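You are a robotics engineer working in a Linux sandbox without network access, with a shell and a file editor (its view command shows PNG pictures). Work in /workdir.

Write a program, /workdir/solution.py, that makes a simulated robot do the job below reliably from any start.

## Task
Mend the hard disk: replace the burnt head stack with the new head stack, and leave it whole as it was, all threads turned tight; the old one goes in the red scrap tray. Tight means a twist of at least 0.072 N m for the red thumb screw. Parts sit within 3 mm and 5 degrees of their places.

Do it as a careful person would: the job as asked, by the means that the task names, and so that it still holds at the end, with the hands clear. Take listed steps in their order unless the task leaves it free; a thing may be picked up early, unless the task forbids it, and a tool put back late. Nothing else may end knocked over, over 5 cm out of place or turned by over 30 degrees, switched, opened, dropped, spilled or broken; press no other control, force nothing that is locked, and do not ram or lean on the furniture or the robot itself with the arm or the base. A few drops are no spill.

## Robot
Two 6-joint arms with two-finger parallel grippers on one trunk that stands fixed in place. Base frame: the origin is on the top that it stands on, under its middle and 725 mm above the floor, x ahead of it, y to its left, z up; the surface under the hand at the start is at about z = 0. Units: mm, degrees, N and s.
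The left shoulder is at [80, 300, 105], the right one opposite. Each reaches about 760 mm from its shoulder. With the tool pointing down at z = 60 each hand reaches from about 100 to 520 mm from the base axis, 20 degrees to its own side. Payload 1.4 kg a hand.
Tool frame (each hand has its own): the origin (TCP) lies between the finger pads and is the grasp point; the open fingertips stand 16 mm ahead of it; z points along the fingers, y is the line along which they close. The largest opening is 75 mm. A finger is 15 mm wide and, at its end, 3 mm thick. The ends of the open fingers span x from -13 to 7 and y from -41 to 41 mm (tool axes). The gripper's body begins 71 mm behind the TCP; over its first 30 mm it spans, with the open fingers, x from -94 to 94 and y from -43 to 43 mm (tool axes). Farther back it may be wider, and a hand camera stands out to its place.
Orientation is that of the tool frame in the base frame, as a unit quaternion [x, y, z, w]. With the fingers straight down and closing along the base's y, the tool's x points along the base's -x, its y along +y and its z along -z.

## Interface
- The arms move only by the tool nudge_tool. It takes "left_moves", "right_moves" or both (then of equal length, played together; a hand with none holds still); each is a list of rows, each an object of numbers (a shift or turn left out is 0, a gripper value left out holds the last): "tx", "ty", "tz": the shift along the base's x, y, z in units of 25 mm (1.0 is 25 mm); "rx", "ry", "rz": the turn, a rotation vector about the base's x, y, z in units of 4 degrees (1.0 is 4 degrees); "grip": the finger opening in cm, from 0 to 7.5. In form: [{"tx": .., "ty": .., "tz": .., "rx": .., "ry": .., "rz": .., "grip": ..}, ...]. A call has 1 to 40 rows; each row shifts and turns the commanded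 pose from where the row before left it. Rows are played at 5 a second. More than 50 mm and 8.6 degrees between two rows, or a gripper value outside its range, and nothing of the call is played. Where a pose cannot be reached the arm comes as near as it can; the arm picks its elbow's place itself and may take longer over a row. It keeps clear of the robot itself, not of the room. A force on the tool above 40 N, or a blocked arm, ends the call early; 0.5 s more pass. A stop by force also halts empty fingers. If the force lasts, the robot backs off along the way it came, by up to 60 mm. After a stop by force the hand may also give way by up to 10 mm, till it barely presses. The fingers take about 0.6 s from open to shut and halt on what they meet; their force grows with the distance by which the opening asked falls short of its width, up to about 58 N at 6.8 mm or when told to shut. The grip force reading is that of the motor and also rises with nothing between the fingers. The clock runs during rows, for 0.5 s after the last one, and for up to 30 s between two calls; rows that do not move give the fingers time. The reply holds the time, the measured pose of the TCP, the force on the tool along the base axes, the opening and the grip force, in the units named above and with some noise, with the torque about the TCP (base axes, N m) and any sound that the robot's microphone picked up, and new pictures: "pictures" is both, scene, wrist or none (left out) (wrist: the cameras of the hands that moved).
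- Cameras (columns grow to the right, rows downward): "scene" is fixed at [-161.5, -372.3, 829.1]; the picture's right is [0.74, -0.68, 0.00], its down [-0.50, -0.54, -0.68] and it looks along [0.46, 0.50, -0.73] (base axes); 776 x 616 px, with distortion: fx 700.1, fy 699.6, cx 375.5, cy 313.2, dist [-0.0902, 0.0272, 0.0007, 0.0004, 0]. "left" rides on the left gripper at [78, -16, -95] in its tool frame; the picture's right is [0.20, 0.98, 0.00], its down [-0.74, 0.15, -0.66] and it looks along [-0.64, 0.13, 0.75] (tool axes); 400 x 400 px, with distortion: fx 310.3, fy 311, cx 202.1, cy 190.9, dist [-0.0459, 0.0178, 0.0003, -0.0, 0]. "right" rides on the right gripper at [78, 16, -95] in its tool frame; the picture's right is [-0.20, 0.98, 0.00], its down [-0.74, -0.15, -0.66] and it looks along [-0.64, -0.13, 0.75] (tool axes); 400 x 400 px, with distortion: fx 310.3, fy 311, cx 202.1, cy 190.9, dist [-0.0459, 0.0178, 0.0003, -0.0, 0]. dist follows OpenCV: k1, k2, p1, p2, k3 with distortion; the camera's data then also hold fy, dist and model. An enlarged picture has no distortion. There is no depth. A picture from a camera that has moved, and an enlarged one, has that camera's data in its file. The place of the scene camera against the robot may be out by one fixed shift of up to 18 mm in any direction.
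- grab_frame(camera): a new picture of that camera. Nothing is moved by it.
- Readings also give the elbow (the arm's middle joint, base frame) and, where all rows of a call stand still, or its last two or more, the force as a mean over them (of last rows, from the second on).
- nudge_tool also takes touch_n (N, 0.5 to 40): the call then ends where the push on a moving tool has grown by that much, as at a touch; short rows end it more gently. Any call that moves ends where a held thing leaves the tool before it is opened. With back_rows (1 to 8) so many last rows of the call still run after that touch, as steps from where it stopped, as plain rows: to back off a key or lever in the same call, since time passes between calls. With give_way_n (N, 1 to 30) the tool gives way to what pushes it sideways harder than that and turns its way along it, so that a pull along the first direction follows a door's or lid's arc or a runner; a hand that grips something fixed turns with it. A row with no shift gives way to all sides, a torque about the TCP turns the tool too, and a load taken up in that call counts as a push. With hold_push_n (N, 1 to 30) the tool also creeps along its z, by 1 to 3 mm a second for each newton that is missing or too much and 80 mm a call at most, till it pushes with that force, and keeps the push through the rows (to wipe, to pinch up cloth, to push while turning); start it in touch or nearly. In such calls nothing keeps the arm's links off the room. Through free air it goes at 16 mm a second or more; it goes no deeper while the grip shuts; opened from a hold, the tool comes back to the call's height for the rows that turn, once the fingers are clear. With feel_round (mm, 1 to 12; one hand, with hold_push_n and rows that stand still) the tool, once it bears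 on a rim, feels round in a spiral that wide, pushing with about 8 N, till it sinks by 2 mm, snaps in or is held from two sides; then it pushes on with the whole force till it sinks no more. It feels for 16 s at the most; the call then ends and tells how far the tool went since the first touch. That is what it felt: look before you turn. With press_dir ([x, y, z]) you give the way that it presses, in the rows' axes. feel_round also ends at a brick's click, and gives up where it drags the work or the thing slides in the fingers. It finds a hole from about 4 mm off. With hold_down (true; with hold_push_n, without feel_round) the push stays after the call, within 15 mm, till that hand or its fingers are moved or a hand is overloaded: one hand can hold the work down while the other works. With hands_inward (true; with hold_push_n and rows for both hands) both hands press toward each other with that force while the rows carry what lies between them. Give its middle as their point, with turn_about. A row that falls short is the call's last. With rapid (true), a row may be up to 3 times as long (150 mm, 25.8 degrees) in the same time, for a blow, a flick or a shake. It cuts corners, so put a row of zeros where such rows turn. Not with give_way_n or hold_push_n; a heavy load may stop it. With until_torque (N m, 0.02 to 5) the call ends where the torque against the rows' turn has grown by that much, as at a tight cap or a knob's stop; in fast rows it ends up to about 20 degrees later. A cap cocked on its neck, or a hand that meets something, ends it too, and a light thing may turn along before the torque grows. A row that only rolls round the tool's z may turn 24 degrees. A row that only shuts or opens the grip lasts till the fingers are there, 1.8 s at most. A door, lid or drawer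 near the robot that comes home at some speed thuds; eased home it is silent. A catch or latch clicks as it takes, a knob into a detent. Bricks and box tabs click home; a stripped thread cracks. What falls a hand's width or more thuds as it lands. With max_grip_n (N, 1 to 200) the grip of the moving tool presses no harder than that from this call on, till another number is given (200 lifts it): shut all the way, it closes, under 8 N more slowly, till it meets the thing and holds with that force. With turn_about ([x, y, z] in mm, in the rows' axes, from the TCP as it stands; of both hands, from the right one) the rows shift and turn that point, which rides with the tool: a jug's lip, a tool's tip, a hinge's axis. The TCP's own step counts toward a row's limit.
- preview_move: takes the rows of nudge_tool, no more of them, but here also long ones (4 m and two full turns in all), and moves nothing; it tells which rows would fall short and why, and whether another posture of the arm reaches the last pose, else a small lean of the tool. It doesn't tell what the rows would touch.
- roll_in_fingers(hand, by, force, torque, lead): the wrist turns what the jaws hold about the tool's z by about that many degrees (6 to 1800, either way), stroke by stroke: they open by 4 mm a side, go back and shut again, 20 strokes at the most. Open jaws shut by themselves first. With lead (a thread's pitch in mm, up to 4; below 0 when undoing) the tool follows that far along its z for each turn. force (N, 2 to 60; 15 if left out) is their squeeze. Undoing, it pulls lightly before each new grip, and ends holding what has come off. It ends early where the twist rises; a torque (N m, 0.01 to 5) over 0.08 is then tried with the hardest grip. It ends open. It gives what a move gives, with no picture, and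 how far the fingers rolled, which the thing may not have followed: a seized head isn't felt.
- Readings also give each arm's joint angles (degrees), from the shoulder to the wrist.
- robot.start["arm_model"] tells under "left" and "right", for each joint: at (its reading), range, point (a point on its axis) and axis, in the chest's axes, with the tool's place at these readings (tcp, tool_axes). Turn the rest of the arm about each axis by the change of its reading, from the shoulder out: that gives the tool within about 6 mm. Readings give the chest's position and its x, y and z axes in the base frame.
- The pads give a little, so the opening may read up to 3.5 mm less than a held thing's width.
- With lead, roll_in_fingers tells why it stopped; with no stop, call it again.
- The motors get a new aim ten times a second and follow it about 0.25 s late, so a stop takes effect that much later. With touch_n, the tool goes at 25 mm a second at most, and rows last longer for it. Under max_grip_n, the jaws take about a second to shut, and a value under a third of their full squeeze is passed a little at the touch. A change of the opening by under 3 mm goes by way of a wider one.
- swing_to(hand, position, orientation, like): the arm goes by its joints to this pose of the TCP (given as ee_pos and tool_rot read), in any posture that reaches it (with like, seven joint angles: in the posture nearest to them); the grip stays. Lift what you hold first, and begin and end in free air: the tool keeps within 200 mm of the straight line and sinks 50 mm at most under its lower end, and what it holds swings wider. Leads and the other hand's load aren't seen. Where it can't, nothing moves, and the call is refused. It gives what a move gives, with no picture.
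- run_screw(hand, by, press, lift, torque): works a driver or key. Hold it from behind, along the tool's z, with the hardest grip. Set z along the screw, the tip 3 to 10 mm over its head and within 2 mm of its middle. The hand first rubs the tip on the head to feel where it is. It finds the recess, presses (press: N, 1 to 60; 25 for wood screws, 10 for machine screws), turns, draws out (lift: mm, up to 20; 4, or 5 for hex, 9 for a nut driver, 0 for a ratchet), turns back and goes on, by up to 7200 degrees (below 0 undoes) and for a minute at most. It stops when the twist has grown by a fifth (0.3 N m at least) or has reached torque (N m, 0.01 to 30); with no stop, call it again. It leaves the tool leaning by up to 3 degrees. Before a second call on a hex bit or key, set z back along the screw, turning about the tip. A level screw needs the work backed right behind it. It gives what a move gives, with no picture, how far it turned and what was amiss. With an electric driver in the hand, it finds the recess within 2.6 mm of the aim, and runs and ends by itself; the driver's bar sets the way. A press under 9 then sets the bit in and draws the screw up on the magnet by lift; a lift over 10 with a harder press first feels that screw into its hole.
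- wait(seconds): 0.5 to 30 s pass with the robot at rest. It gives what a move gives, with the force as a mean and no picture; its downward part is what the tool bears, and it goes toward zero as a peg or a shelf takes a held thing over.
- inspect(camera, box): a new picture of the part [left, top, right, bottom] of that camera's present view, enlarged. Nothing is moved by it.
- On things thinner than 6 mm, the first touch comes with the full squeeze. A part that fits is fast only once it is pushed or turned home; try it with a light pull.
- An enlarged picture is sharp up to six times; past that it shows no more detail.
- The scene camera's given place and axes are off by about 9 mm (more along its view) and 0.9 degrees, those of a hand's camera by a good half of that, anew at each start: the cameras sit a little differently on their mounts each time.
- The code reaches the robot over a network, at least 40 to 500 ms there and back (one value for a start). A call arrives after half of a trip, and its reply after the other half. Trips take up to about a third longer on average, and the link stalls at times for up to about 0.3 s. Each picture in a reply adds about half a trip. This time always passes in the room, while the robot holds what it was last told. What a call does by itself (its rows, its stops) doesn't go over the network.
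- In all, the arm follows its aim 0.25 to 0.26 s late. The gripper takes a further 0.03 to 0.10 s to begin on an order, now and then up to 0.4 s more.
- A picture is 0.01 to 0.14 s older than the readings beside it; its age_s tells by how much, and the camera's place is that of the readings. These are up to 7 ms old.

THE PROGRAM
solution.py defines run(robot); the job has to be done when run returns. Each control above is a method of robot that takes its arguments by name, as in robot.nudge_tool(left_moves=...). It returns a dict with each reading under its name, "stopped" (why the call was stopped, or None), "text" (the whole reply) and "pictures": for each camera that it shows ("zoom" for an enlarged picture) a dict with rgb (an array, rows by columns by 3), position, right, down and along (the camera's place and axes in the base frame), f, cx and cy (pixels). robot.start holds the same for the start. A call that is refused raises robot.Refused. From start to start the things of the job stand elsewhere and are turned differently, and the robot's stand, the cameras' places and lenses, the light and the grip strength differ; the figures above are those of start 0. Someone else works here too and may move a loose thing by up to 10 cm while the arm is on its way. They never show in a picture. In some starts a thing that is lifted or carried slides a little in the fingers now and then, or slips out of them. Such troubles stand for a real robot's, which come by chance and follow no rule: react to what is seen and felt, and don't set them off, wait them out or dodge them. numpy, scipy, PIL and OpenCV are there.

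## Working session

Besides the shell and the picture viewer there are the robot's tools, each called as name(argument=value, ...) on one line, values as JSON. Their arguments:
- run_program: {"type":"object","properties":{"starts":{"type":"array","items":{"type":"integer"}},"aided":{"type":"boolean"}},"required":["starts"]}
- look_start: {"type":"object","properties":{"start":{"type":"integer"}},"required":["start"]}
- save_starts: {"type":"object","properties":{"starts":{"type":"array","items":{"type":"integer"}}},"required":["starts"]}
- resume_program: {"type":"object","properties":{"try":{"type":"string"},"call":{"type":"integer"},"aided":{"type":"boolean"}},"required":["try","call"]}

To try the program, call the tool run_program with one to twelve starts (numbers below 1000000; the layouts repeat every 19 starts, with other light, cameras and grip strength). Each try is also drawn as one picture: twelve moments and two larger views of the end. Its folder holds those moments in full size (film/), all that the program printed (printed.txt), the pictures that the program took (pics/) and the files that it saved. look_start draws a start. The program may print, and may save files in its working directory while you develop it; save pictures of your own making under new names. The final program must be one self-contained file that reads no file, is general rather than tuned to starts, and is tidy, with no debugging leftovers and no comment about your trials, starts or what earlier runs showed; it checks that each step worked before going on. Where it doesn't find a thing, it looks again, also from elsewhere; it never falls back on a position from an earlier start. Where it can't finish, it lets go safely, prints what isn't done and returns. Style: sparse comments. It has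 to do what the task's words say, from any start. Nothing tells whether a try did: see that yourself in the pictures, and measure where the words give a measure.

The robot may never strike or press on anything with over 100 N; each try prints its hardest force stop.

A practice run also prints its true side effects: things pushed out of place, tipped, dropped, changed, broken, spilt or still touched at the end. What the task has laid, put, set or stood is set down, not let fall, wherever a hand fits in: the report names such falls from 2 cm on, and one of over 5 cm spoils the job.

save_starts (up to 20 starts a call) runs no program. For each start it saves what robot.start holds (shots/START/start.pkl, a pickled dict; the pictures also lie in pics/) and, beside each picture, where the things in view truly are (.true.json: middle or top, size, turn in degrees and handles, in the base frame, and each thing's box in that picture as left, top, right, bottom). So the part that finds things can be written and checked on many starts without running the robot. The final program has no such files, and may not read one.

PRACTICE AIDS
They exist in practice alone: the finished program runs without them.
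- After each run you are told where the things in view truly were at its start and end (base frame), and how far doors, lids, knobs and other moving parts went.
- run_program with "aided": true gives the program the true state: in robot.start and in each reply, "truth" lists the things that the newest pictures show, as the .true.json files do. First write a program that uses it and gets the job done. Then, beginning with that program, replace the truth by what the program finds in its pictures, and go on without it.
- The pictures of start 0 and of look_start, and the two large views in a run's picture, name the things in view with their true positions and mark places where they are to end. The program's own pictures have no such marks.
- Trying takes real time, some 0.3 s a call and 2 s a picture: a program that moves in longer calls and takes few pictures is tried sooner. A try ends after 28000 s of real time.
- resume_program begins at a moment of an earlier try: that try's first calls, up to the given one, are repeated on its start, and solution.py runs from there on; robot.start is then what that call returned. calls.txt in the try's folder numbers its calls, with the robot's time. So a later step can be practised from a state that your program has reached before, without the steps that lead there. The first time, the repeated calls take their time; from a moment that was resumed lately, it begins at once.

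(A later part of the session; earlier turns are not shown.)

```bash
cd /workdir && cat src/f_job.py | head -560
```

```text
# ---------------------------------------------------------------- the job

IDLE = 10.0  # degrees of a stroke that the screw does not follow
TIGHT = 0.095  # N m, with a margin over what is asked
LEANS = (0, -12, 12, -24, 24, -36, 36)
ROLLS = (0, 30, -30, 60, -60, 80, -80, 100, -100, 120, -120)
TRIES = 8


class Job:
    def __init__(self, robot):
        self.left, self.right, self.scene = Hand(robot, "left"), Hand(robot, "right"), Overhead(robot)
        self.disk = Thing("disk", cradle().plus(cover(), COVER_SEAT))
        self.holder, self.tray, self.stand = Thing("screw holder", holder()), Thing("tray", tray()), Thing("stand", stand())
        self.cover = Thing("cover", cover(), [grasp(27.5, 270, lean) for lean in (-8, -20)],
                           [grasp(27.5, yaw, lean) for lean in (0, -20) for yaw in range(0, 360, 45)],
                           14, 45, 76, (0, -135, 0))
        by_plate = [grasp(10, yaw + end, lean) for yaw in (0, 90) for lean in LEANS for end in (180, 0)]
        overturning = [grasp(7, end, lean) @ pose(-back * UP) for end in (180, 0)
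                       for lean, back in ((42, 3), (-54, 3), (-72, 3), (-90, 3), (90, 3), (-144, 7), (132, 8), (-175, 5))]
        self.magnet = Thing("magnet", magnet(), [grasp(8, 180, -27) @ pose(-2.5 * UP)], by_plate + overturning, 10, 50, 64, (-115, 0, 69))
        by_hub = [grasp(12.3, 180, x=-2.5)]
        anyhow = [grasp(z, yaw, lean, x) for z, x in ((12, 0), (14, 0), (10, 14), (12, 14), (10, 28))
                  for lean in LEANS for yaw in (180, 0)]
        anyhow += [grasp(12, yaw, lean, x, sideways) for x in (0, 20) for lean in (0, -24, 24) for yaw in (180, 0) for sideways in (-14, 14)]
        self.new = Thing("new head stack", stack(LIGHT), by_hub, anyhow, 8, 40, 78, (-110, 100, 69))
        self.burnt = Thing("burnt head stack", stack(0), by_hub, anyhow, 8, 40, 66, (-110, 100, 69))
        by_head = [grasp(HEAD, yaw, lean) for lean in (-8, -12, -16) for yaw in ROLLS]
        self.screws = [Thing(f"screw {k + 1}", screw(), by_head, gap=13, force=30) for k in range(4)]
        self.lying = Fallen("fallen screw", Shape().plus(screw(), LYING), [grasp(7.8, 0, -49) @ pose(-2.5 * UP)],
                           [grasp(9, yaw, lean) for lean in LEANS for yaw in (0, 180)], 8, 30, 76, (120, 0, -50))
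        self.upended = Thing("fallen screw", Shape().plus(screw(), UPENDED), [grasp(9, yaw, -36) for yaw in range(0, 360, 30)],
                             [grasp(8, yaw, lean) for lean in (0, -20) for yaw in range(0, 360, 20)], 8, 30, 76, (120, 0, -50))
        self.disk.enough, self.magnet.enough, self.lying.others = 0.42, 0.78, self.screws
        self.magnet.symmetric = self.holder.symmetric = True
        self.magnet.rests += [self.magnet.tipped([0, angle, 0]) for angle in (57, 90, 180)]
        self.magnet.mark = Shape().prism("plate", PLATE, 8, 10.36, -MAT, step=1.5)
        self.new.mark = self.new.shape.only("wire", "bore")
        for thing in self.screws:
            thing.showing = thing.shape.only("head")
        self.failures = 0

    @property
    def things(self):
        return [self.disk, self.holder, self.tray, self.stand, self.cover, self.magnet, self.new, self.burnt, *self.screws]

    def seats(self):
        return [(self.cover, COVER_SEAT), (self.magnet, MAGNET_SEAT), (self.burnt, STACK_SEAT @ PARKED), (self.new, STACK_SEAT @ PARKED),
                *((thing, flat_pose(*post, SCREW_HOME)) for thing, post in zip(self.screws, POSTS))]

    def seat_of(self, thing):
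        return self.disk.T @ dict(self.seats())[thing]

    def hole(self, thing):
        return self.holder.T @ pose([HOLDER_HOLES[self.screws.index(thing)], 0, 4])

    def mouth(self, thing):
        return self.seat_of(thing)[:3, 3] + UP * THREAD

    def note(self, thing, host):
        """Notes what the thing now sits in, if anything, and keeps the shapes of disk and holder in step."""
        thing.host, shut = host, (host if thing is self.cover else self.cover.host) is self.disk
        self.disk.shape, self.holder.shape = cradle() if shut else body(), holder()
        for part, seat in self.seats():
            if part.host is self.disk and (part is self.cover or part in self.screws or not shut):
                self.disk.shape = self.disk.shape.plus(part.shape, seat, part is self.cover)
            elif part.host is self.holder:
                self.holder.shape = self.holder.shape.plus(part.shape, inv(self.holder.T) @ self.hole(part), False)

    # ---- finding things

    def park(self):
        for hand in (self.right, self.left):
            if not hand.held:
                hand.park()

    def use(self, hand):
        """Clears the other arm away; at first use, learns this arm's errors from looks at the disk."""
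        (self.right if hand is self.left else self.left).park()
        if not hand.aligned:
            views = [hand.view_of(self.disk.middle, [roll], 90) for roll in (0, 65, -65)]
            seen = 0
            for view in (view for view in views if view is not None):
                hand.travel(view, 100)
                hand.find_mount()
                seen += hand.mounted and hand.sight(self.disk)
            require(seen > 1, f"the {hand.side} hand does not see the disk")
            hand.aligned = True

    def sight(self):
        return self.left.sight(self.disk)

    def survey(self):
        disk, scene, hand = self.disk, self.scene, self.left
        for arm in (hand, self.right):
            arm.find_mount()
            arm.choose_rest(scene.camera[:3, 3], self.failures)
        self.park()
        views = scene.survey()
        require(scene.spot(disk, views, [ROUGH, ASKEW]), "the disk is not found")
        level = flat_pose(*disk.T[:2, 3], 0, yaw_of(disk.T))
        scene.camera, disk.T = level @ inv(disk.T) @ scene.camera, level
        for thing in (self.holder, self.tray, self.stand, self.new):
            scene.spot(thing, views)
        hand.leaflet = scene.leaflet(disk.middle[0] + 120)
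        seen, view = disk.copy(), hand.view_of(disk.middle, height=100)
        require(view is not None, "the disk is out of reach")
        hand.travel(view, 100)
        require(hand.measure(seen, [spread(s, s, 8, 4, 4, 5) for s in (15, 25, 40)]), "the left hand does not see the disk")
        shift = (seen.T - disk.T)[:3, 3] * [1, 1, 0]
        scene.camera = shifted(scene.camera, shift)
        hand.leaflet = self.right.leaflet = hand.leaflet @ pose(-shift)
        for thing in self.things:
            thing.T = None if thing.T is None else shifted(thing.T, shift)
        for thing in (self.cover, self.magnet, self.burnt, *self.screws):
            thing.T = self.seat_of(thing)
            self.note(thing, disk)
        self.use(hand)

    def look_for(self, thing, point):
        """Seeks the thing round a point with the camera of a hand that gets there."""
        for hand in (self.left, self.right)[:1 if self.left.held else 2]:
            view = hand.view_of(point, np.roll(VIEW_ROLLS, -(self.failures // 2)))
            if view is not None:
                self.use(hand)
                hand.travel(view)
                if thing.T is not None and norm(thing.middle - point) < 20 and hand.measure(thing, (ROUGH, ASKEW, TUMBLED), 0.8, 70):
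                    return hand
                pic = hand.picture()
                return hand if hand.spot(thing, [(pic, point + 60 * heading(a), 45) for a in range(45, 360, 90)]) else None

    def find(self, thing):
        """Looks where the thing was, then from overhead, then ever farther round. Gives the hand that sees it."""
        def guesses():
            last = (self.disk if thing.T is None else thing).middle
            if thing.T is not None:
                yield last
            self.park()
            if self.scene.spot(thing, self.scene.survey()):
                yield thing.middle
            tour = [apply(self.disk.T, [x, y, 0]) for x in range(-170, 171, 85) for y in range(-200, 301, 100)]
            for point in sorted(tour, key=lambda point: norm(point - last)):
                if self.look_for(thing, point):
                    yield thing.middle

        for point in guesses():
            hand = self.look_for(thing, point)
            if hand:
                return hand
        raise Failure(f"the {thing.name} is not found")

    # ---- moving loose things

    def usable(self, hand, thing, grasps):
        """The grasps that the hand reaches with room for its fingers, each after its cost, the best first."""
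        others = [other for other in self.things if other.name != thing.name and other.T is not None and not other.host
                  and other.distance(thing.middle) < 130]
        rated = []
        for rank, grip in enumerate(grasps):
            tool, width = thing.T @ grip, thing.width(grip)
            points = apply(tool, np.vstack([finger_points(width + thing.gap), finger_points(width), BODY_POINTS]))
            room = min([points[:, 2].min() + 1] + [other.distance(points) for other in others])
            if room > (0.5 if hand.daring < 1 else -3) and hand.reaches(tool):
                slant = 2 * (1 + tool[2, 2]) + tilt_of(thing.righted(grip)) / 10
                rated.append((rank / len(grasps) + max(0, 2.5 - room) + slant, grip))
        return sorted(rated, key=lambda r: r[0])

    def free_place(self, thing, ways):
        """The first of the ways (hand and grasp) that reaches a bare spot where the thing is handy, and that spot."""
        def cost(point):
            return norm(point - spare[:3, 3]) + 4 * (TRUNK[1:, 2] + 145 - norm(point[:2] - TRUNK[1:, :2], axis=1)).clip(0).sum()

        def clear(hand, tool):
            points = apply(tool, BODY_POINTS)
            return (room(points[points[:, 2] < 26]) > 10).all() and hand.reaches(tool)

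        self.park()
        room, spare = self.scene.bare_mat(), self.disk.T @ flat_pose(*thing.spare[:2], 0, thing.spare[2])
        grid = np.array([[x, y, 0.0] for x in range(90, 480, 15) for y in range(-240, 380, 15)])
        outline = np.vstack([s * thing.shape.rows[::3, :3] for s in (1, 0.75, 0.5, 0.25)] + [[12 * heading(a) for a in range(0, 360, 60)]])
        yaws = yaw_of(spare) + np.array([0, 25, -25, 50, 90, -60, 120, 150])
        places = [(cost(p) + 8 * rank, p, yaw) for rank, yaw in enumerate(yaws)
                  for p in grid[room(grid[:, None] + outline @ rotz(yaw).T).min(1) > 14]]
        places = [flat_pose(*p, yaw) for _, p, yaw in sorted(places, key=lambda p: p[0])]
        for hand, grip in ways:
            rest = thing.righted(grip)
            later = thing.fitting if tilt_of(rest) < 110 else [grasp(10, end, 36) for end in (0, 180)]
            for place in places:
                if clear(hand, place @ rest @ grip) and any(all(clear(self.left, shifted(place, 5 * heading(a)) @ again)
                                                                for a in (0, 120, 240)) for again in later):
                    log("place", hand.side, pose_twist(grip @ pose(PAD, DOWN)), "to", place[:2, 3], yaw_of(place), tilt_of(rest))  # dev
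                    return hand, grip, place @ rest
        raise Failure(f"no hand can move the {thing.name} to a free spot")

    def pick(self, hand, thing, grip):
        self.use(hand)
        hand.close_in(thing, grip, lambda: hand.measure(thing, (KNOWN, ROUGH, ASKEW)))
        hand.rise(20)
        hand.check_hold()
        self.note(thing, None)

    def put_aside(self):
        for hand in (self.right, self.left):
            if hand.held:
                hand.set_down(self.free_place(hand.held, [(hand, inv(hand.hold))])[2])

    def lay_ready(self, thing):
        """Moves the thing till the left hand can take it as it has to be built in, and gives that grasp."""
        self.put_aside()
        for _ in range(5):
            hand = self.find(thing)
            for other in (self.holder, self.stand, self.tray):
                if other.T is not None and other.distance(thing.middle) < 40:
                    hand.measure(other)
            if tilt_of(thing.T) < 8 and thing.T[2, 3] < 5:
                thing.T = flat_pose(*thing.T[:2, 3], 0, yaw_of(thing.T))
                fitting = self.usable(self.left, thing, thing.fitting)
                if fitting and fitting[0][0] < 1.35:
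                    return fitting[0][1]
            ways = sorted(((cost + 0.3 * (hand is self.right), hand, grip) for hand in (self.left, self.right)
                           for cost, grip in self.usable(hand, thing, thing.moving)), key=lambda way: way[0])
            log("ways", len(ways), [round(float(w[0]), 2) for w in ways[:5]])  # dev
            first = min(self.failures % 3, len(ways) - 1)
            hand, grip, place = self.free_place(thing, [way[1:] for way in ways[first:first + 8]])
            self.pick(hand, thing, grip)
            hand.set_down(place)
        raise Failure(f"the {thing.name} cannot be laid ready")

    def take(self, thing):
        self.pick(self.left, thing, self.lay_ready(thing))

    def draw_out(self, thing, host):
        """Lifts the held part out. If what it sat in comes along, sets both back and lets go."""
        hand, start, before = self.left, self.left.tool, host.copy()
        seen = hand.measure(before)
        hand.rise(9, 2)
        if hand.tool[2, 3] < start[2, 3] + 5:
            hand.dip(-3, PAD)
        after, gained = before.copy(), hand.tool[2, 3] - start[2, 3]
        lifted = 3.6
        if seen and hand.measure(after, (KNOWN, spread(2, 2, 4, 3, 3, 1))):
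            lifted = apply(after.T @ inv(before.T), thing.T[:3, 3])[2] - thing.T[2, 3]
        log(" host lifted", lifted, "of", gained)  # dev
        if lifted > gained / 2:
            hand.move(shifted(start, -UP), 2, 0)
            hand.sink(hand.tool[2, 3] - start[2, 3] - 0.5, PAD)
            hand.held = None
            hand.grip(hand.opening + thing.gap + 1)
            return False
        self.note(thing, None)
        hand.move(shifted(start, UP * 18), 3, 0)
        hand.check_hold()
        return True

    # ---- screws

    def head_grasp(self, thing):
        """The grasp of a screw that is home, at roll 0, and the rolls between which the hand can turn it."""
        hand, point, rolls, best = self.left, self.seat_of(thing)[:3, 3], np.arange(-135, 136, 5), None
        for lean in (-8, -14, 0, 8):
            barred = np.array([roll for roll in rolls if not hand.reaches(hand.facing(point, roll) @ grasp(HEAD, lean=lean), 22, 5)])
            span = barred[barred < 0].max(initial=-140) + 5, barred[barred >= 0].min(initial=140) - 5
            if best is None or np.ptp(span) > np.ptp(best[1]) + 20:
                best = hand.facing(point) @ grasp(HEAD, lean=lean), span
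            if np.ptp(best[1]) > 190:
                break
        log(" span", best[1])  # dev
        require(np.ptp(best[1]) > 80, f"the {thing.name} is out of reach")
        return best

    def straddle(self, thing, head, roll):
        """Brings the open fingers round the head of a screw in the disk, and sees how far it stands above its tight place."""
        hand, seat = self.left, self.seat_of(thing)
        head = shifted(head, UP * thing.undone)
        goal = rolled(head, roll)
        if norm(apply(hand.tool, PAD) - apply(head, PAD)) > 6:
            hand.grip(ROUND_HEAD)
            hand.go(shifted(goal, UP * 20))
            self.sight()
            hand.move(shifted(goal, UP))
        if abs(hand.roll_from(head) - roll) > 8:
            hand.follow(hand.ring(head, (hand.roll_from(head), roll)))
        thing.T = shifted(seat, UP * thing.undone)
        require(self.sight(), "the disk is not seen")
        if not hand.measure(thing, [spread(0.4, 0.4, 2, 0.5, 0.5, 0.01)]):
            hand.rise(20)
            if not self.stands_at(thing, self.mouth(thing)) or norm((thing.middle - self.mouth(thing))[:2]) > 1.5:
                self.note(thing, None)
            raise Failure(f"the {thing.name} is not seen in its thread")
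        log(" rise", thing.name, thing.T[:3, 3] - seat[:3, 3], thing.undone)  # dev
        hand.settle(goal, PAD, 0.8, 5, 1.2)
        return thing.T[2, 3] - seat[2, 3]

    def spin(self, thing, head, rolls, strokes, forces, **options):
        """Turns the screw stroke by stroke, till it has stopped two in a row."""
        hand, bias, stops = self.left, np.zeros(3), 0
        lead = np.sign(rolls[1] - rolls[0]) * (np.ptp(rolls) - IDLE) / 360 * PITCH
        for k in range(strokes):
            thing.undone = np.clip(thing.undone + lead, 0, THREAD)
            free = hand.stroke(shifted(head, UP * thing.undone), rolls, bias, max_grip_n=forces[k > 0], **options)
            require(not hand.heard("crack"), f"the thread of the {thing.name} cracked")
            miss = apply(hand.tool, PAD) - apply(head, PAD) - UP * thing.undone
            log("  stroke", miss, free)  # dev
            bias, stops = (bias - 0.6 * miss).clip(-4, 4), 0 if free else stops + 1
            if stops == 2:
                break

    def unscrew(self, thing):
        """The stroke that frees the screw does not let go of it, since a loose screw is easily flung out."""
        hand, (head, rolls) = self.left, self.head_grasp(thing)
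        gain = np.ptp(rolls) - IDLE
        for _ in range(8):
            thing.undone = min(thing.undone, self.straddle(thing, head, rolls[0]) + 0.7)
            turn = (THREAD - thing.undone) / PITCH * 360 - gain / 2
            if turn > gain / 4:
                strokes = int(turn / gain) + 1
                self.spin(thing, head, (rolls[0], rolls[0] + turn / strokes + IDLE), strokes, (45, 25))
                continue
            hand.close_on(thing, thing.width(grasp(HEAD)))
            hand.follow(hand.ring(shifted(head, UP * (THREAD - 0.5)), rolls), 0)
            if self.draw_out(thing, self.cover):
                return
        raise Failure(f"the {thing.name} does not come loose")

    def upright(self, points, rolls):
        """A pose of the held screw at one of the points, in which the hand reaches it and has room."""
        hand = self.left
        for point, roll in itertools.product(points, rolls):
            place = hand.facing(point, roll, inv(hand.hold))
            if self.usable(hand, hand.held.copy(shifted(place, 2 * UP)), [inv(hand.hold)]):
                return place
        raise Failure(f"the place for the {hand.held.name} is out of reach")

    def enter(self, mouths, rolls):
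        """Lowers the held screw through the cover onto the mouth of a thread."""
        place = self.upright(mouths, rolls)
        self.left.insert(lambda: place, 4.7, self.sight, 0.8)
        return place

    def stands_at(self, thing, point):
        hand, view = self.left, self.left.view_of(point)
        thing.T = hand.facing(point)
        if view is not None:
            hand.go(view)
        return hand.measure(thing, (KNOWN, ASKEW), 0.6) and norm(thing.T[:3, 3] - point) < 5

    def pick_fallen(self, thing):
        """A screw on its head is first laid on its side. From there a slanting grasp lets the hand stand it up."""
        hand, lying, upended = self.left, self.lying, self.upended
        self.note(thing, None)
        thing.T = None
        self.find(lying)
        if lying.T[2, 0] > 0.8:
            upended.T = pose((lying.T @ LYING @ inv(UPENDED))[:3, 3])
            self.take(upended)
            hand.held, hand.hold = lying, inv(grasp(7.3, 0, 54, 3.4))
        self.take(lying)
        hand.held, hand.hold, lying.T = thing, hand.hold @ LYING, None

    def take_screw(self, thing):
        """Gets a loose screw upright into the fingers, from the holder or from wherever it has got to."""
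        def handy(grip):
            return hand.reaches(thing.T @ grip), hand.reaches(hand.facing(self.mouth(thing), 30, grip) @ grip, margin=11)

        hand, mouths = self.left, [self.mouth(other) for other in self.screws if other.host is not self.disk]
        if hand.held is not thing:
            self.put_aside()
        if self.failures:
            self.find(self.holder)
        for _ in range(4):
            self.use(hand)
            if hand.held and tilt_of(hand.hold) > 155:
                return
            if hand.held:
                self.enter(mouths, ROLLS)
                hand.let_go()
            elif any(self.stands_at(thing, point) for point in (self.hole(thing)[:3, 3], *mouths)):
                self.pick(hand, thing, max(thing.fitting, key=handy))
            else:
                self.pick_fallen(thing)
        raise Failure(f"the {thing.name} cannot be stood up")

    def remove_screw(self, thing):
        hand = self.left
        self.use(hand)
        if thing.host is self.disk:
            self.unscrew(thing)
        self.take_screw(thing)
        axes = self.upright([self.hole(thing)[:3, 3]], ROLLS)[:3, :3]
        hand.insert(lambda: pose(self.hole(thing)[:3, 3], axes), 8, lambda: hand.measure(self.holder), 0.8)
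        hand.let_go()
        require(hand.measure(thing) and norm((thing.T - self.hole(thing))[:3, 3]) < 4, f"the {thing.name} is not in the holder")
        self.note(thing, self.holder)

    def fit_screw(self, thing):
        hand, inward = self.left, self.disk.middle - self.mouth(thing)
        self.use(hand)
        head, rolls = self.head_grasp(thing)
        if thing.host is not self.disk:
            self.take_screw(thing)
            place = self.enter([self.mouth(thing)], sorted((0, 30, 60, 90), key=lambda roll: rolled(head, roll)[:3, 0] @ inward))
            turn = hand.ring(shifted(place, -2 * UP) @ inv(hand.hold), (0, rolls[0] + 10 - hand.roll_from(head)))
            hand.held, thing.undone = None, THREAD
            self.note(thing, self.disk)
            hand.follow(turn, 0)
            hand.grip(ROUND_HEAD)
        self.tighten(thing, head, rolls[::-1])

    def tighten(self, thing, head, rolls):
        """The grip is so light that the fingers slide on the head before the thread is harmed."""
        hand, lead = self.left, (np.ptp(rolls) - IDLE) / 360 * PITCH
        for force in (23, 23, 26, 30, 35):
            thing.undone = np.clip(self.straddle(thing, head, rolls[0]) + 0.3, thing.undone, THREAD)
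            self.spin(thing, head, rolls, int(thing.undone / lead + 4), (14, 14), until_torque=0.05)
            if self.straddle(thing, head, rolls[0]) < 1 and hand.twist(head, rolls[0], force) > TIGHT:
                return hand.rise(20)
        raise Failure(f"the {thing.name} does not get tight")

    # ---- cover, magnet and head stacks

    def remove(self, thing, take_off):
        hand = self.left
        if thing.host is self.disk:
            _, grip, place = self.free_place(thing, [(hand, grip) for grip in thing.fitting])
            take_off(grip)
            hand.check_hold()
            hand.set_down(place)
        else:
            self.lay_ready(thing)

    def lift_cover(self, grip):
        hand, thing = self.left, self.cover
        hand.close_in(thing, grip, self.sight)
        self.note(thing, None)
        hand.rise(22, 3)

    def pull_magnet(self, grip):
        """The magnet holds harder than the disk weighs, so the right hand keeps the disk down."""
        hand, helper, thing, axes = self.left, self.right, self.magnet, self.disk.T[:3, :3]
        press = self.disk.T @ pose([-48, -42.5, 15.9], rotz(-97) @ rotm([0, 47, 0]) @ rotz(90) @ DOWN) @ pose(-TIP * UP)
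        aside = shifted(press, axes @ [-8, -60, 45])
        self.use(helper)
        helper.grip(0, 10)
        helper.travel(aside)
        helper.sight(self.disk)
        hand.close_in(thing, grip, self.sight)
        for step in ([0, -6, 12], [0, 0, 4]):
            helper.move(shifted(press, axes @ step), 8)
            helper.sight(self.disk)
        helper.move(shifted(press, -UP), 3, 0)
        resting, start, slack = helper.aim, hand.tool, hand.aim
        try:
            helper.ease_to(resting + helper.strain(axes @ [0, 4, -18], TIP * UP), 8)
            pull = hand.strain(unit(2 * UP - start[:3, 2]), PAD)
            for force in range(5, 20):
                hand.ease_to(slack + force * pull, 1)
                log("  pull", force, (hand.tool - start)[:3, 3])  # dev
                if hand.heard("pop") or hand.tool[2, 3] > start[2, 3] + 4.5:
                    break
            else:
                hand.ease_to(slack)
                hand.let_go()
                raise Failure("the magnet does not come off")
            hand.move(shifted(start, UP * 14), 3, 0)
            self.note(thing, None)
        finally:
            helper.ease_to(resting)
            helper.move(shifted(press, axes @ [0, -15, 15]))
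            helper.move(aside)
        helper.park()

    def scrap_stack(self):
        hand, thing = self.left, self.burnt
        self.find(self.tray)
        self.use(hand)
        if thing.host is self.disk:
            hand.close_in(thing, pose([0, 0.3, 0]) @ thing.fitting[0], self.sight, 3.5)
            require(self.draw_out(thing, self.disk), "the burnt head stack sticks")
        if hand.held is not thing:
            self.find(thing)
            if self.tray.distance(thing.middle) < 0:
                return
            self.take(thing)
        places = (flat_pose(*self.tray.middle[:2], 4, yaw_of(self.tray.T) + turn + end) @ pose(thing.shape.middle * [-1, 0, 0])
                  for turn in (0, 15, -15, 30, -30, 45, -45) for end in (0, 180))
        place = next((place for place in places if hand.reaches(place @ inv(hand.hold), 45)), None)
        require(place is not None, "the tray is out of reach")
        hand.carry(shifted(place, UP * 26))
        before = self.tray.middle
        require(hand.measure(self.tray) and norm(self.tray.middle - before) < 10, "the tray is not where it was")
        hand.set_down(place)

    def fit(self, thing, put_in):
        hand, seat = self.left, self.seat_of(thing)
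        if thing.host is None:
            self.take(thing)
            put_in(seat)
            hand.let_go()
            self.note(thing, self.disk)
        require(self.sight(), "the disk is not seen")
        seen = hand.measure(thing)
        miss = pose_twist(inv(seat) @ thing.T)
        log("seated", thing.name, miss)  # dev
        if not seen or norm(miss[:3]) > 2.5 or norm(miss[3:]) > 4:
            self.note(thing, None)
            raise Failure(f"the {thing.name} does not sit in its place")
        thing.T = seat

    def thread_stack(self, seat):
        self.left.insert(lambda: seat, 11, self.sight, 0.9, 0.5)

    def snap_magnet(self, seat):
        hand = self.left
        hand.insert(lambda: seat, 5, self.sight, 0.7, 0.6)
        slack = hand.aim
        for force in (4, 8, 12):
            hand.ease_to(slack + hand.strain(-force * unit(2 * UP - hand.tool[:3, 2]), PAD), 3)
            log("  push", force, pose_twist(inv(seat) @ hand.load))  # dev
        hand.ease_to(slack)

    def lower_cover(self, seat):
        self.left.insert(lambda: seat, 15, lambda: True, 1.3, 0.3)

    # ---- the whole

    def recover(self):
        """Frees the hands after a failed step; a loose thing that is still in the fingers stays there."""
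        for hand in (self.right, self.left):
            if hand.held and (hand.held.host or hand.opening < EMPTY):
                hand.held = None
            if not hand.held and hand.tool[2, 3] < TRAVEL:
                hand.grip(min(hand.opening + 6, 75))
            if hand.tool[2, 3] < TRAVEL - 20:
                hand.rise(20)

    def attempt(self, name, step, *args):
        for self.failures in range(TRIES):
            self.left.daring = self.right.daring = min(self.failures / 3, 1)
            try:
                step(*args)
                return True
            except (Failure, ValueError, self.left.robot.Refused) as failure:
                print(f"Trouble in the step '{name}': {failure}.")
                log("FAIL", name, failure)  # dev
                with contextlib.suppress(Failure):
                    self.recover()
        return False

    def work(self):
        steps = [("find the disk", self.survey),
                 ("lay the new head stack ready", self.lay_ready, self.new),
                 ("find the screw holder", self.find, self.holder),
                 *((f"take out {thing.name}", self.remove_screw, thing) for thing in self.screws),
                 ("take off the cover", self.remove, self.cover, self.lift_cover),
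                 ("take off the magnet", self.remove, self.magnet, self.pull_magnet),
                 ("put the burnt head stack in the tray", self.scrap_stack),
                 ("fit the new head stack", self.fit, self.new, self.thread_stack),
                 ("fit the magnet", self.fit, self.magnet, self.snap_magnet),
                 ("fit the cover", self.fit, self.cover, self.lower_cover),
                 *((f"fit and tighten {thing.name}", self.fit_screw, thing) for thing in self.screws)]
```

```bash
cd /workdir && sed -n 560,580p src/f_job.py; cat exp/off.py; cat dev.py; cat build.sh; ./lg.sh 47.254 0 1 | cut -c1-200
```

```text
                 *((f"fit and tighten {thing.name}", self.fit_screw, thing) for thing in self.screws)]
        for k, step in enumerate(steps):
            if not checkpoint(self, k, step[0]): continue  # dev
            if not self.attempt(*step):
                print("Not done: " + "; ".join(step[0] for step in steps[k:]) + ".")
                self.attempt("set down what is held", self.put_aside)
                break
        else:
            print("The disk is mended.")
        self.attempt("take the hands away", self.park)


def run(robot):
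    Job(robot).work()
import sys,pickle,time,glob; sys.path[:0]=['exp','.']
for f in sorted(glob.glob('src/[a-z]_*.py'))+['dbg.py','dev.py']: exec(compile(open(f).read(),f,'exec'))
from mont import mont
from sh import load,img,rgb_of,folder
def log(*a): pass
def note_fit(*a): pass
def pic_of(s):
    p=Picture({**s['shot'],'rgb':rgb_of(s)})
    if 'mount' in s:p.blockers=[hull_planes(apply(inv(s['mount']),h),1.2) for h in hand_hulls(s['opening'])]
    return p
def back(p,T,uv,z):
    C=inv(T);d=C[:3,:3]@p.rays(uv);return C[:3,3]+d*(z-C[2,3])/d[2]
class Dummy: pass
def job_of(run,i):
    r=Dummy();r.start=pickle.load(open(folder(run)+'/start.pkl','rb'));j=Job(r);restore(j,pickle.load(open(folder(run)+f'/ck{i}.pkl','rb'))['state']);return j


import pickle,traceback,time,os
np.set_printoptions(precision=2,suppress=True,linewidth=220)
DEV=dict(resume=None,stop=None,only=None);REC=[];SHOTS=[];FITS=[];_f=[]
def log(*a):
    if not _f:_f.append(open('log.txt','w'))
    print(*[round(float(x),2) if isinstance(x,(float,np.floating)) else x for x in a],f'#{len(SHOTS)-1}',file=_f[0],flush=True)
class Rec:
    def __init__(s,r): s.r=r;s.start=r.start;s.Refused=r.Refused;s.last=r.start
    def __getattr__(s,k):
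        fn=getattr(s.r,k)
        def call(**kw):
            t=time.time();out=fn(**kw);REC.append((k,kw,{**{a:b for a,b in out.items() if a!='pictures'},'real':time.time()-t}));s.last=out
            if k=='inspect':
                z=out['pictures']['zoom'];SHOTS.append(dict(side=kw['camera'],shot={a:b for a,b in z.items() if a!='rgb'},jpg=cv2.imencode('.jpg',np.asarray(z['rgb'],np.uint8)[:,:,::-1],[1,96,cv2.IMWRITE_JPEG_SAMPLING_FACTOR,cv2.IMWRITE_JPEG_SAMPLING_FACTOR_444])[1],truth=out.get('truth'),call=len(REC),tag=''))
            for l in out['text'].split('\n'):
                if l.startswith('heard'):log('   ***',l)
            if out.get('stopped') and 'torque' not in out['stopped']:log('   *** stopped',out['stopped'])
            return out
        return call
def truth(name,rep=None): return [o for o in ((rep or SHOTS[-1]).get('truth') or []) if o['name']==name and 'centre' in o]
def note_pic(eye,pic):
    pic.n=len(SHOTS)-1;SHOTS[-1].update(cam=eye.camera,**{k:getattr(eye,k) for k in('mount','opening','q','hold') if hasattr(eye,k)},held=getattr(getattr(eye,'held',None),'name',None))
def note_fit(fit,pics,T):
    p=pics[0];keep,uv,n,kind,_=fit.shape.edges(p,fit.T);ok=np.zeros(0,bool)
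    if len(keep): off,sc=find_edges(p,uv,n,kind,3);ok=(sc>.2)&(abs(off)<1.5)
    FITS.append(dict(n=p.n,names=sorted(set(fit.shape.names)),guess=T,T=fit.T,uv=uv.astype(np.float32),ok=ok,quality=fit.quality))
def state_of(job):
    def plain(v):
        if isinstance(v,Thing): return ('THING',v.name)
        if isinstance(v,Kinematics): return ('KIN',v.__dict__)
        return v
    def ok(v): return not isinstance(v,(Shape,Picture,Rec,Eye)) and not callable(v) and not (isinstance(v,(list,tuple)) and any(isinstance(x,(Thing,Eye)) for x in v))
    S={n:{k:plain(v) for k,v in o.__dict__.items() if ok(v)} for n,o in dict(job=job,left=job.left,right=job.right,scene=job.scene).items()}
    S['things']={t.name:{k:(v and v.name if k=='host' else v) for k,v in t.__dict__.items() if k in('T','host','undone')} for t in things_of(job)};return S
def things_of(job): return list({t.name:t for v in job.__dict__.values() for t in (v if isinstance(v,(list,tuple)) else [v]) if isinstance(t,Thing)}.values())
def restore(job,S):
    T={t.name:t for t in things_of(job)}
    for n,o in dict(job=job,left=job.left,right=job.right,scene=job.scene).items():
        for k,v in S[n].items():
            if isinstance(v,tuple) and len(v)==2 and isinstance(v[0],str) and v[0]=='KIN': o.kin.__dict__.update(v[1])
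            else: setattr(o,k,T[v[1]] if isinstance(v,tuple) and len(v)==2 and isinstance(v[0],str) and v[0]=='THING' else v)
    for k,v in S['things'].items():
        if k in T:T[k].__dict__.update(v);T[k].host=T.get(v.get('host'))
    for t in (job.cover,*job.screws): job.note(t,t.host)
class Halt(BaseException): pass
def checkpoint(job,i,name):
    if i<DEV.get('first',0): return False
    log('STEP',i,name,'calls',DEV.get('calls',0)+len(REC),'clock',job.left.robot.last.get('clock'))
    pickle.dump(dict(state=state_of(job),calls=DEV.get('calls',0)+len(REC)),open(f'ck{i}.pkl','wb'))
    if DEV['stop'] is not None and i>=DEV['stop']: raise Halt
    return DEV['only'] is None or i in DEV['only']
def main(job): job.work()
def run(robot):
    robot=Rec(robot)
    try:
        if DEV['resume']:
            d,i=DEV['resume'];robot.start=pickle.load(open(f'/workdir/runs/{d}/start.pkl','rb'))
        pickle.dump(robot.start,open('start.pkl','wb'));job=Job(robot)
        if DEV['resume']:
            C=pickle.load(open(f'/workdir/runs/{d}/ck{i}.pkl','rb'));restore(job,C['state']);DEV.update(first=i,calls=C['calls'])
        main(job)
    except Halt: pass
    except Exception: log(traceback.format_exc());print('EXC',traceback.format_exc()[-300:])
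    log('END clock',robot.last.get('clock'),'cpu',time.process_time())
    pickle.dump(dict(rec=REC,shots=SHOTS,fits=FITS),open('rec.pkl','wb'))
#!/bin/bash
# usage: build.sh [exp/x.py ...]   (dev build);  build.sh final
cd /workdir
if [ "$1" = final ]; then cat src/[a-z]_*.py | grep -v '# dev$' > solution.py; else cat src/[a-z]_*.py dev.py "$@" > solution.py; fi
python3 -m py_compile solution.py
STEP 0 find the disk calls 0 clock 0.0 #-1
mount left [-0.13 -3.83 -5.24 -0.02 0.17 0.22] 0.97 #1
rest left [0, 0, 0, 0, 0] #1
mount right [5.74 2.04 -10.15 -0.07 0.04 -0.38] 0.95 #3
rest right [0, 0, 0, 0, 0] #3
 spot disk [(0.63, [256.0, 2.0]), (0.35, [213.0, 6.0]), (0.33, [273.0, 6.0]), (0.31, [397.0, 159.0]), (0.3, [397.0, 200.0])] #9
 measure scene disk 0.75 452 [-3.44 -4.51 20.51 0.41 -0.06 0.05] #10
 spot screw holder [(0.85, [293.0, 153.0]), (0.57, [291.0, 186.0]), (0.56, [291.0, 184.0]), (0.51, [293.0, 121.0]), (0.46, [466.0, -146.0])] #10
 measure scene screw holder 0.92 162 [1.76 0.34 -2.87 0.5 -0.3 -1.67] #11
 spot tray [(1.0, [387.0, 157.0]), (0.52, [390.0, 182.0]), (0.5, [387.0, 183.0]), (0.5, [505.0, -151.0]), (0.46, [387.0, 131.0])] #11
 measure scene tray 0.94 144 [1.12 -1.19 -3.69 -1.67 2.61 -0.84] #12
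 spot stand [(1.0, [199.0, 164.0]), (0.82, [186.0, 402.0]), (0.77, [251.0, 402.0]), (0.76, [272.0, 402.0]), (0.76, [210.0, 402.0])] #12
 measure scene stand 1.0 132 [0.63 -1.71 -2.36 -0.08 -0.25 0.05] #13
 spot new [(0.99, [270.0, 121.0]), (0.73, [279.0, 93.0]), (0.71, [279.0, 115.0]), (0.7, [279.0, 94.0]), (0.66, [281.0, 139.0])] #13
 measure scene new 0.89 183 [3.68 -2.97 1.49 -17.78 -14.88 -2.92] #14
leaflet 122 -1.0 459 #15
 meas disk 0.82 367 [13.01 18.23 -3.01 3.12 2.02 -1.51] #16
 sight 0.82 329 [-2.28 -0.99 -4.39 2.92 2.26 -1.9] #17
 sight 0.74 274 [-0.53 0.33 -0.47 0.33 -0.25 -0.01] #18
 sight 0.96 375 [0.76 0.7 0.89 0.18 -0.03 0.34] #19
STEP 1 lay the new ready calls 26 clock None #19
 meas new 0.9 191 [-2.22 1.65 4. 0. 0.27 0.1] #20
 meas screw holder 0.97 171 [-1.15 3.54 1.28 -0.36 0.08 -0.02] #21
ways 66 [0.18, 0.27, 0.3, 0.33, 0.33] #21
place left [0. 0. 12. 0. 0. 0.] to [300. 285.] 69.05 0.0 #22
 meas new 0.92 193 [1.5 -0.67 -0.92 0.22 0.01 0.32] #23
 meas new 0.95 198 [-1.2 0.19 -0.04 0.14 -0.04 -0.16] #24
 meas new 0.96 186 [-0.7 -0.61 0.2 -0.04 -0.04 -0.05] #25
 close new 15.0 14.0 34.9 [-0.62 1.34 11.86] #25
 hold new 0.91 138 [0.04 1.26 -0.28 -0.2 1. 4.48] 13.8 #26
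 hold new 0.98 150 [0.12 -0.03 -0.35 -0.22 0.17 0.26] 13.8 #27
 down [-0.11 0.5 -2.88] #27
 meas new 0.98 206 [-0.2 0.2 0.29 -0.06 -0.02 0.03] #28
 meas new 0.94 193 [1.11 1.05 -0.55 0.07 -0.2 0.25] #29
```

```bash
cd /workdir && cat src/a_geom.py src/b_vision.py
```

```text
import contextlib
import copy
import functools
import itertools

import cv2
import numpy as np
from scipy.spatial import ConvexHull
from scipy.spatial.transform import Rotation

cv2.setNumThreads(1)

# ---------------------------------------------------------------- geometry (mm, degrees)

UP = np.array([0.0, 0.0, 1.0])
DOWN = np.diag([-1.0, 1.0, -1.0])
norm = np.linalg.norm


def unit(v):
    v = np.asarray(v, float)
    return v / (norm(v, axis=-1, keepdims=True) + 1e-12)


def rotm(v):
    return cv2.Rodrigues(np.radians(np.asarray(v, float)))[0]


def rotv(R):
    return Rotation.from_matrix(R[:3, :3]).as_rotvec(degrees=True)


def rotz(angle):
    return rotm([0, 0, angle])


def pose(p=(0, 0, 0), R=np.eye(3)):
    T = np.eye(4)
    T[:3, :3], T[:3, 3] = R, p
    return T


def flat_pose(x, y, z, yaw=0.0):
    return pose([x, y, z], rotz(yaw))


def inv(T):
    return pose(-T[:3, :3].T @ T[:3, 3], T[:3, :3].T)


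def apply(T, X):
    return np.asarray(X, float) @ T[:3, :3].T + T[:3, 3]


def shifted(T, d):
    return pose(T[:3, 3] + d, T[:3, :3])


def twist_pose(x):
    return pose(x[:3], rotm(x[3:]))


def pose_twist(T):
    return np.r_[T[:3, 3], rotv(T)]


def adjoint(T):
    """Takes a small twist in the frame T to the frame in which T is given."""
    R = T[:3, :3]
    return np.block([[R, np.radians(np.cross(T[:3, 3], R.T).T)], [np.zeros((3, 3)), R]])


def wrap(angle, period=360.0):
    return (angle + period / 2) % period - period / 2


def bearing(v):
    return np.degrees(np.arctan2(v[1], v[0]))


def heading(angle):
    return rotz(angle)[:, 0]


def yaw_of(T):
    return bearing(T[:2, 0])


def tilt_of(T):
    return np.degrees(np.arccos(np.clip(T[2, 2], -1, 1)))


def spread(*sigmas):
    return np.diag(np.square(np.array(sigmas, float)))


def circle(r, x=0.0, y=0.0, n=32):
    a = np.arange(n) * 2 * np.pi / n
    return np.c_[np.cos(a), np.sin(a)] * r / np.cos(np.pi / n) + [x, y]


def rect(x0, x1, y0, y1, r=0.0):
    corners = np.array([[x1 - r, y1 - r], [x0 + r, y1 - r], [x0 + r, y0 + r], [x1 - r, y0 + r]], float)
    if not r:
        return corners
    a = np.radians(np.arange(4)[:, None] * 90 + np.linspace(0, 90, 5))
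    return (corners[:, None] + r * np.stack([np.cos(a), np.sin(a)], -1)).reshape(-1, 2)


def wedge(x0, half0, x1, half1):
    return np.array([[x0, -half0], [x1, -half1], [x1, half1], [x0, half0]], float)


# ---------------------------------------------------------------- fitting shapes to pictures

# What grows across an edge toward its inside; a minus sign means that it falls.
RED, GREEN, BLUE, LIGHT, ANY, MAT = 1, 2, 3, 4, 5, 6


class Picture:
    """An undistorted picture with its colour features, scaled so that 1 is a clear step."""

    def __init__(self, shot):
        self.rgb = np.ascontiguousarray(shot["rgb"]).astype(np.uint8)
        self.f, self.centre = shot["f"], np.array([shot["cx"], shot["cy"]]) - 0.5
        axes = np.array([shot["right"], shot["down"], shot["along"]]).T
        self.given = pose(shot["position"], Rotation.from_matrix(axes).as_matrix())
        self.size = np.array(self.rgb.shape[1::-1])
        self.blockers = []
        self.smooth = cv2.GaussianBlur(self.rgb.astype(np.float32), (0, 0), 0.8)
        r, g, b = cv2.split(self.smooth)
        total = r + g + b + 24
        light, red = np.log(total) / 0.25, (r - g) / total / 0.1
        self.features = np.stack([red.clip(0.4), (g - np.maximum(r, b)) / total / 0.05, (b - g) / total / 0.1,
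                                  light, light, (-1.3 * red).clip(-0.2)])

    def project(self, P):
        return P[..., :2] / np.maximum(P[..., 2:], 1) * self.f + self.centre

    def rays(self, uv):
        d = (np.asarray(uv, float) - self.centre) / self.f
        return np.concatenate([d, np.ones_like(d[..., :1])], -1)

    def holds(self, uv, margin=0):
        return ((uv >= margin) & (uv <= self.size - 1 - margin)).all(-1)

    def feature(self, kind, uv):
        u = np.clip(np.rint(uv[..., 0]).astype(np.int32), 0, self.size[0] - 1)
        v = np.clip(np.rint(uv[..., 1]).astype(np.int32), 0, self.size[1] - 1)
        return self.features[abs(kind) - 1, v, u]

    def contrast(self, kind, uv, reach):
        step = self.feature(kind, uv - reach) - self.feature(kind, uv + reach)
        return np.clip(np.where(kind == ANY, abs(step), np.sign(kind) * step), -0.3, 1)


def hull_planes(points, grow=0.0):
    planes = np.unique(ConvexHull(points).equations.round(4), axis=0)
    planes[:, 3] -= grow
    return planes


def hidden(X, eye, solids):
    """Which points have a convex solid between them and the eye."""
    out = np.zeros(len(X), bool)
    for planes in solids:
        start = X @ planes[:, :3].T + planes[:, 3]
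        slope = planes[:, :3] @ eye + planes[:, 3] - start
        t = -start / np.where(abs(slope) < 1e-9, 1e-9, slope)
        out |= np.where(slope < 0, t, 0).max(1).clip(0) < np.where(slope < 0, 1, t).min(1).clip(None, 1)
    return out


class Shape:
    """A thing built of upright convex prisms, kept as points along their edges."""

    def __init__(self):
        self.rows = np.zeros((0, 15))
        self.solids, self.corners, self.names = [], [], []

    def prism(self, name, outline, z0, z1, rim=0, crease=0, step=2.5, foot=None, side=None, top=None):
        """rim, foot and side tell the outline's kind of edge there, crease that of the top's near edges."""
        foot, side = (rim if k is None else k for k in (foot, side))
        part, rows = len(self.names), []
        low = np.c_[outline, np.full(len(outline), z0)]
        high = np.c_[outline if top is None else top, np.full(len(outline), z1)]
        rise = unit(high - low) if z1 > z0 else np.tile(UP, (len(low), 1))
        out = unit(np.cross(np.roll(low, -1, 0) - low, rise))
        loops = [(high, UP, out, rim, crease), (low, -UP, out, foot, 0)] if z1 > z0 else [(high, UP, 0.02 * out - UP, rim, 0)]
        for loop, cap, sides, kind, inner in loops:
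            for p, d, n in zip(loop, np.roll(loop, -1, 0) - loop, sides):
                count = max(1, round(norm(d) / step))
                rows += [[*(p + (k + 0.5) / count * d), *unit(d), *cap, *n, kind, inner, part] for k in range(count)]
        count = round((z1 - z0) / step * 1.5)
        for i, (p, d) in enumerate(zip(low, high - low)):
            rows += [[*(p + (k + 0.5) / count * d), *rise[i], *out[i - 1], *out[i], side, 0, part] for k in range(count)]
        rows = np.array(rows)
        self.rows = np.vstack([self.rows, rows[(rows[:, 12:14] != 0).any(1)]])
        self.names.append(name)
        if z1 > z0:
            every = max(1, len(low) // 16)
            self.corners.append(np.vstack([low[::every], high[::every]]))
            self.solids.append(hull_planes(self.corners[-1], -0.12))
        return self

    def plus(self, other, T=np.eye(4), edges=True):
        both, rows = Shape(), other.rows.copy() if edges else other.rows[:0].copy()
        rows[:, :12] = (rows[:, :12].reshape(-1, 3) @ T[:3, :3].T).reshape(-1, 12)
        rows[:, :3] += T[:3, 3]
        rows[:, 14] += len(self.names)
        both.rows, both.names = np.vstack([self.rows, rows]), self.names + other.names
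        both.solids = self.solids + other.solids_at(T)
        both.corners = self.corners + [apply(T, c) for c in other.corners]
        return both

    def only(self, *names):
        some = Shape().plus(self)
        some.rows = some.rows[[self.names[int(part)] in names for part in some.rows[:, 14]]]
        return some

    @property
    def middle(self):
        return (self.rows[:, :3].min(0) + self.rows[:, :3].max(0)) / 2

    @property
    def radius(self):
        return norm(self.rows[:, :3] - self.middle, axis=1).max()

    def distance(self, X):
        """A lower bound of each point's distance from the shape."""
        return np.min([(X @ planes[:, :3].T + planes[:, 3]).max(-1) for planes in self.solids], 0)

    def solids_at(self, T):
        return [planes @ inv(T) for planes in self.solids]

    def edges(self, pic, T, anywhere=False):
        """The edge points in view: row, pixel, outward normal, kind, pixel shift for a twist."""
        eye, rows = inv(T)[:3, 3], self.rows
        sight = unit(eye - rows[:, :3])
        first, second = (sight * rows[:, 6:9]).sum(1), (sight * rows[:, 9:12]).sum(1)
        both = (first > 0) & (second > 0)
        kind = np.where(both, rows[:, 13], np.where((first > 0) | (second > 0), rows[:, 12], 0)).astype(int)
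        P = apply(T, rows[:, :3])
        keep = np.flatnonzero((kind != 0) & (P[:, 2] > 20))
        if not anywhere:
            keep = keep[pic.holds(pic.project(P[keep]), 4)]
            keep = keep[~hidden(P[keep], np.zeros(3), pic.blockers)]
        keep = keep[~hidden(rows[keep, :3], eye, self.solids)]
        rows, P, R = rows[keep], P[keep], T[:3, :3]
        flow = np.zeros((len(P), 2, 3))
        flow[:, 0, 0] = flow[:, 1, 1] = 1
        flow[:, :, 2] = -P[:, :2] / P[:, 2:]
        flow = (flow * (pic.f / P[:, 2, None, None])) @ R
        facing = np.where(first[keep, None] > 0, rows[:, 6:9], rows[:, 9:12])
        other = rows[:, 6:9] + rows[:, 9:12] - facing
        outward = other - facing * (other * facing).sum(1, keepdims=True)
        normal = unit(np.einsum("nij,nj->ni", flow, rows[:, 3:6])[:, ::-1] * [1, -1])
        normal *= np.sign(np.einsum("ni,nij,nj->n", normal, flow, outward))[:, None]
        flow = np.concatenate([flow, np.radians(np.cross(rows[:, None, :3], flow))], 2)
        return keep, pic.project(P), normal, kind[keep], flow


def find_edges(pic, uv, normal, kind, reach):
    """Offset along each normal of the best edge of its kind, and how clear that edge is."""
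    s = np.arange(-reach - 2, reach + 3, dtype=np.float32)
    line = (uv[:, None] + normal[:, None] * s[:, None]).astype(np.float32)
    aside = (normal[:, None, ::-1] * [1.5, -1.5]).astype(np.float32)
    colour = sum(cv2.remap(pic.smooth, line + k * aside, None, cv2.INTER_LINEAR,
                           borderMode=cv2.BORDER_REPLICATE) for k in (-1, 0, 1)) / 3
    slope = norm(colour[:, 2:] - colour[:, :-2], axis=2)
    low, mid, high = slope[:, :-2], slope[:, 1:-1], slope[:, 2:]
    sharp = mid / (norm(colour[:, 2:-2], axis=2) + 30)
    fits = pic.contrast(kind[:, None], line[:, 2:-2], normal[:, None] * 2.5).clip(0)
    score = np.where(kind[:, None] == ANY, 1, fits) * sharp / (sharp + 0.08) * ((mid >= low) & (mid > high))
    i = np.arange(len(uv))
    k = (score * (1 - 0.4 * (s[2:-2] / reach) ** 2)).argmax(1)
    bend = np.maximum(2 * mid[i, k] - low[i, k] - high[i, k], 1e-6)
    return s[2:-2][k] + np.clip((high[i, k] - low[i, k]) / bend / 2, -0.5, 0.5), score[i, k]


def search(pic, shape, T, cov, tries=1200):
    """Coarse random search for the pose whose outline stands out best."""
    _, uv, normal, kind, flow = shape.edges(pic, T)
    rng = np.random.default_rng(0)
    if len(uv) < 8:
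        return T
    pick = rng.permutation(len(uv))[:160]
    uv, normal, flow = (a[pick].astype(np.float32) for a in (uv, normal, flow))
    best, root = np.zeros((1, 6)), np.linalg.cholesky(cov + 1e-9 * np.eye(6))
    blur = np.median(norm(flow @ root, axis=(1, 2)))
    while blur > 1.5:
        x = best[rng.integers(len(best), size=tries)] + rng.normal(size=(tries, 6)) @ root.T
        x[:len(best)] = best
        at = uv + (x.astype(np.float32) @ flow.reshape(-1, 6).T).reshape(tries, -1, 2)
        reach = rng.uniform(2, 2.5 + blur / 3, (len(uv), 1)).astype(np.float32)
        score = (pic.contrast(kind[pick], at, normal * reach) * pic.holds(at)).mean(1)
        best = x[np.argsort(-score)[:10]]
        root, blur, tries = root * 0.55, blur * 0.55, max(400, tries * 2 // 3)
    return T @ twist_pose(best[0])


def plan_view(pic, camera, grid, blur):
    """The picture's features at a grid of points, and which of them it shows."""
    P = apply(inv(camera), grid)
    uv, sigma = pic.project(P).astype(np.float32), blur * pic.f / max(np.median(P[..., 2]), 100)
    maps = [cv2.remap(cv2.GaussianBlur(f, (0, 0), sigma), uv, None, cv2.INTER_LINEAR, borderMode=cv2.BORDER_REPLICATE)
            for f in pic.features]
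    return maps, pic.holds(uv)


def peaks(scores, count):
    for _ in range(count):
        i, j = np.unravel_index(scores.argmax(), scores.shape)
        yield scores[i, j], i, j
        scores[max(0, i - 8):i + 9, max(0, j - 8):j + 9] = -1


def sweep(pic, camera, shape, centre, half, rest):
    """The places within a square where the shape's outline stands out best, each with its score."""
    cell, middle = max(0.8, shape.radius / 28), apply(rest, shape.middle)
    origin, n, pad = np.r_[centre[:2], middle[2]], int(half / cell), 45
    steps = np.arange(-n - pad, n + pad + 1) * cell
    maps, shown = plan_view(pic, camera, origin + np.stack(np.meshgrid(steps, steps, 0, indexing="ij"), -1)[:, :, 0], 0.4 * cell)

    @functools.cache
    def response(kind, way):
        dx, dy, _ = 1.2 * heading(22.5 * way)
        inner, outer = (cv2.warpAffine(maps[abs(kind) - 1], np.array([[1, 0, k * dy], [0, 1, k * dx]]), shown.shape,
                                       borderMode=cv2.BORDER_REPLICATE) for k in (1, -1))
        step = abs(inner - outer) if kind == ANY else (inner - outer) * (1 if kind > 0 else -1)
        return step.clip(-0.3, 1) * shown

    def cells(uv):
        rays = pic.rays(uv) @ camera[:3, :3].T
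        return (camera[:3, 3] - origin + rays * (origin[2] - camera[2, 3]) / rays[:, 2:])[:, :2] / cell

    def placed(i, j, yaw):
        return flat_pose(*(origin[:2] + np.array([i, j]) * cell), middle[2], yaw) @ pose(-middle) @ rest

    yaws, size = np.arange(0, 360, 5), 2 * n + 1
    scores = np.zeros((len(yaws), size, size), np.float32)
    for score, yaw in zip(scores, yaws):
        _, uv, normal, kind, _ = shape.edges(pic, inv(camera) @ placed(0, 0, yaw), anywhere=True)
        at = cells(uv)
        ways = np.rint(bearing((cells(uv + normal[:, ::-1] * [-1, 1]) - at).T) / 22.5 + 4).astype(int) % 16
        at = (np.rint(at).astype(int) + pad).clip(0, 2 * pad)
        some = range(0, len(uv), max(1, len(uv) // 120))
        for k in some:
            score += response(int(kind[k]), int(ways[k]))[at[k, 0]:, at[k, 1]:][:size, :size]
        score /= max(len(some), 1)
    return [(score, placed(i - n, j - n, yaws[scores[:, i, j].argmax()])) for score, i, j in peaks(scores.max(0), 3)]


def red_blobs(pic, camera, centre, half):
    """The places within a square that are red in a patch as big as a screw's head, each with its score."""
    cell, pad = 1.5, 20
    steps = np.arange(-half / cell - pad, half / cell + pad) * cell
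    grid = np.stack(np.meshgrid(centre[0] + steps, centre[1] + steps, 10, indexing="ij"), -1)[:, :, 0]
    maps, shown = plan_view(pic, camera, grid, 0.6)
    red = np.float32((maps[RED - 1] > 2) & shown)
    blobs = 1.6 * (cv2.GaussianBlur(red, (0, 0), 2.5) - cv2.GaussianBlur(red, (0, 0), 7))
    return [(score, pose(grid[i + pad, j + pad])) for score, i, j in peaks(blobs[pad:-pad, pad:-pad], 6)]


class Fit:
    """The pose of a shape in a camera's frame, from pictures taken at one place."""

    def __init__(self, pics, shape, T, cov, coarse=True, tries=1200):
        guess, prior = T, np.linalg.inv(cov + 1e-9 * np.eye(6))
        if coarse:
            T = search(pics[0], shape, T, cov, tries)
        self.shape, self.info, self.share, self.count, self.matches = shape, np.zeros((6, 6)), 0.0, 0, []
        for reach in (7, 4, 3):
            self.matches = []
            for pic in pics:
                keep, uv, normal, kind, flow = shape.edges(pic, T)
                if len(keep):
                    offset, score = find_edges(pic, uv, normal, kind, reach)
                    self.matches.append((keep, offset, score, np.einsum("ni,nij->nj", normal, flow), uv, normal, pic))
            if not self.matches:
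                break
            keep, offset, score, J = (np.concatenate([m[i] for m in self.matches]) for i in range(4))
            x, away = np.zeros(6), pose_twist(inv(guess) @ T)
            for width in np.geomspace(reach, max(0.6, reach / 6), 6):
                miss = offset - J @ x
                weight = np.where(score > 0.15, score, 0) / (1 + (miss / width) ** 2) ** 2
                self.info = (J.T * weight) @ J
                x = np.linalg.solve(self.info + prior, (J.T * weight) @ offset - prior @ away)
            T = T @ twist_pose(x)
            good = (score > 0.2) & (abs(offset - J @ x) < 1.5)
            self.share, self.count = good.mean(), good.sum()
        self.T, self.cov = T, np.linalg.inv(self.info + prior)
        self.quality = self.share * min(1, self.count / 40)
```

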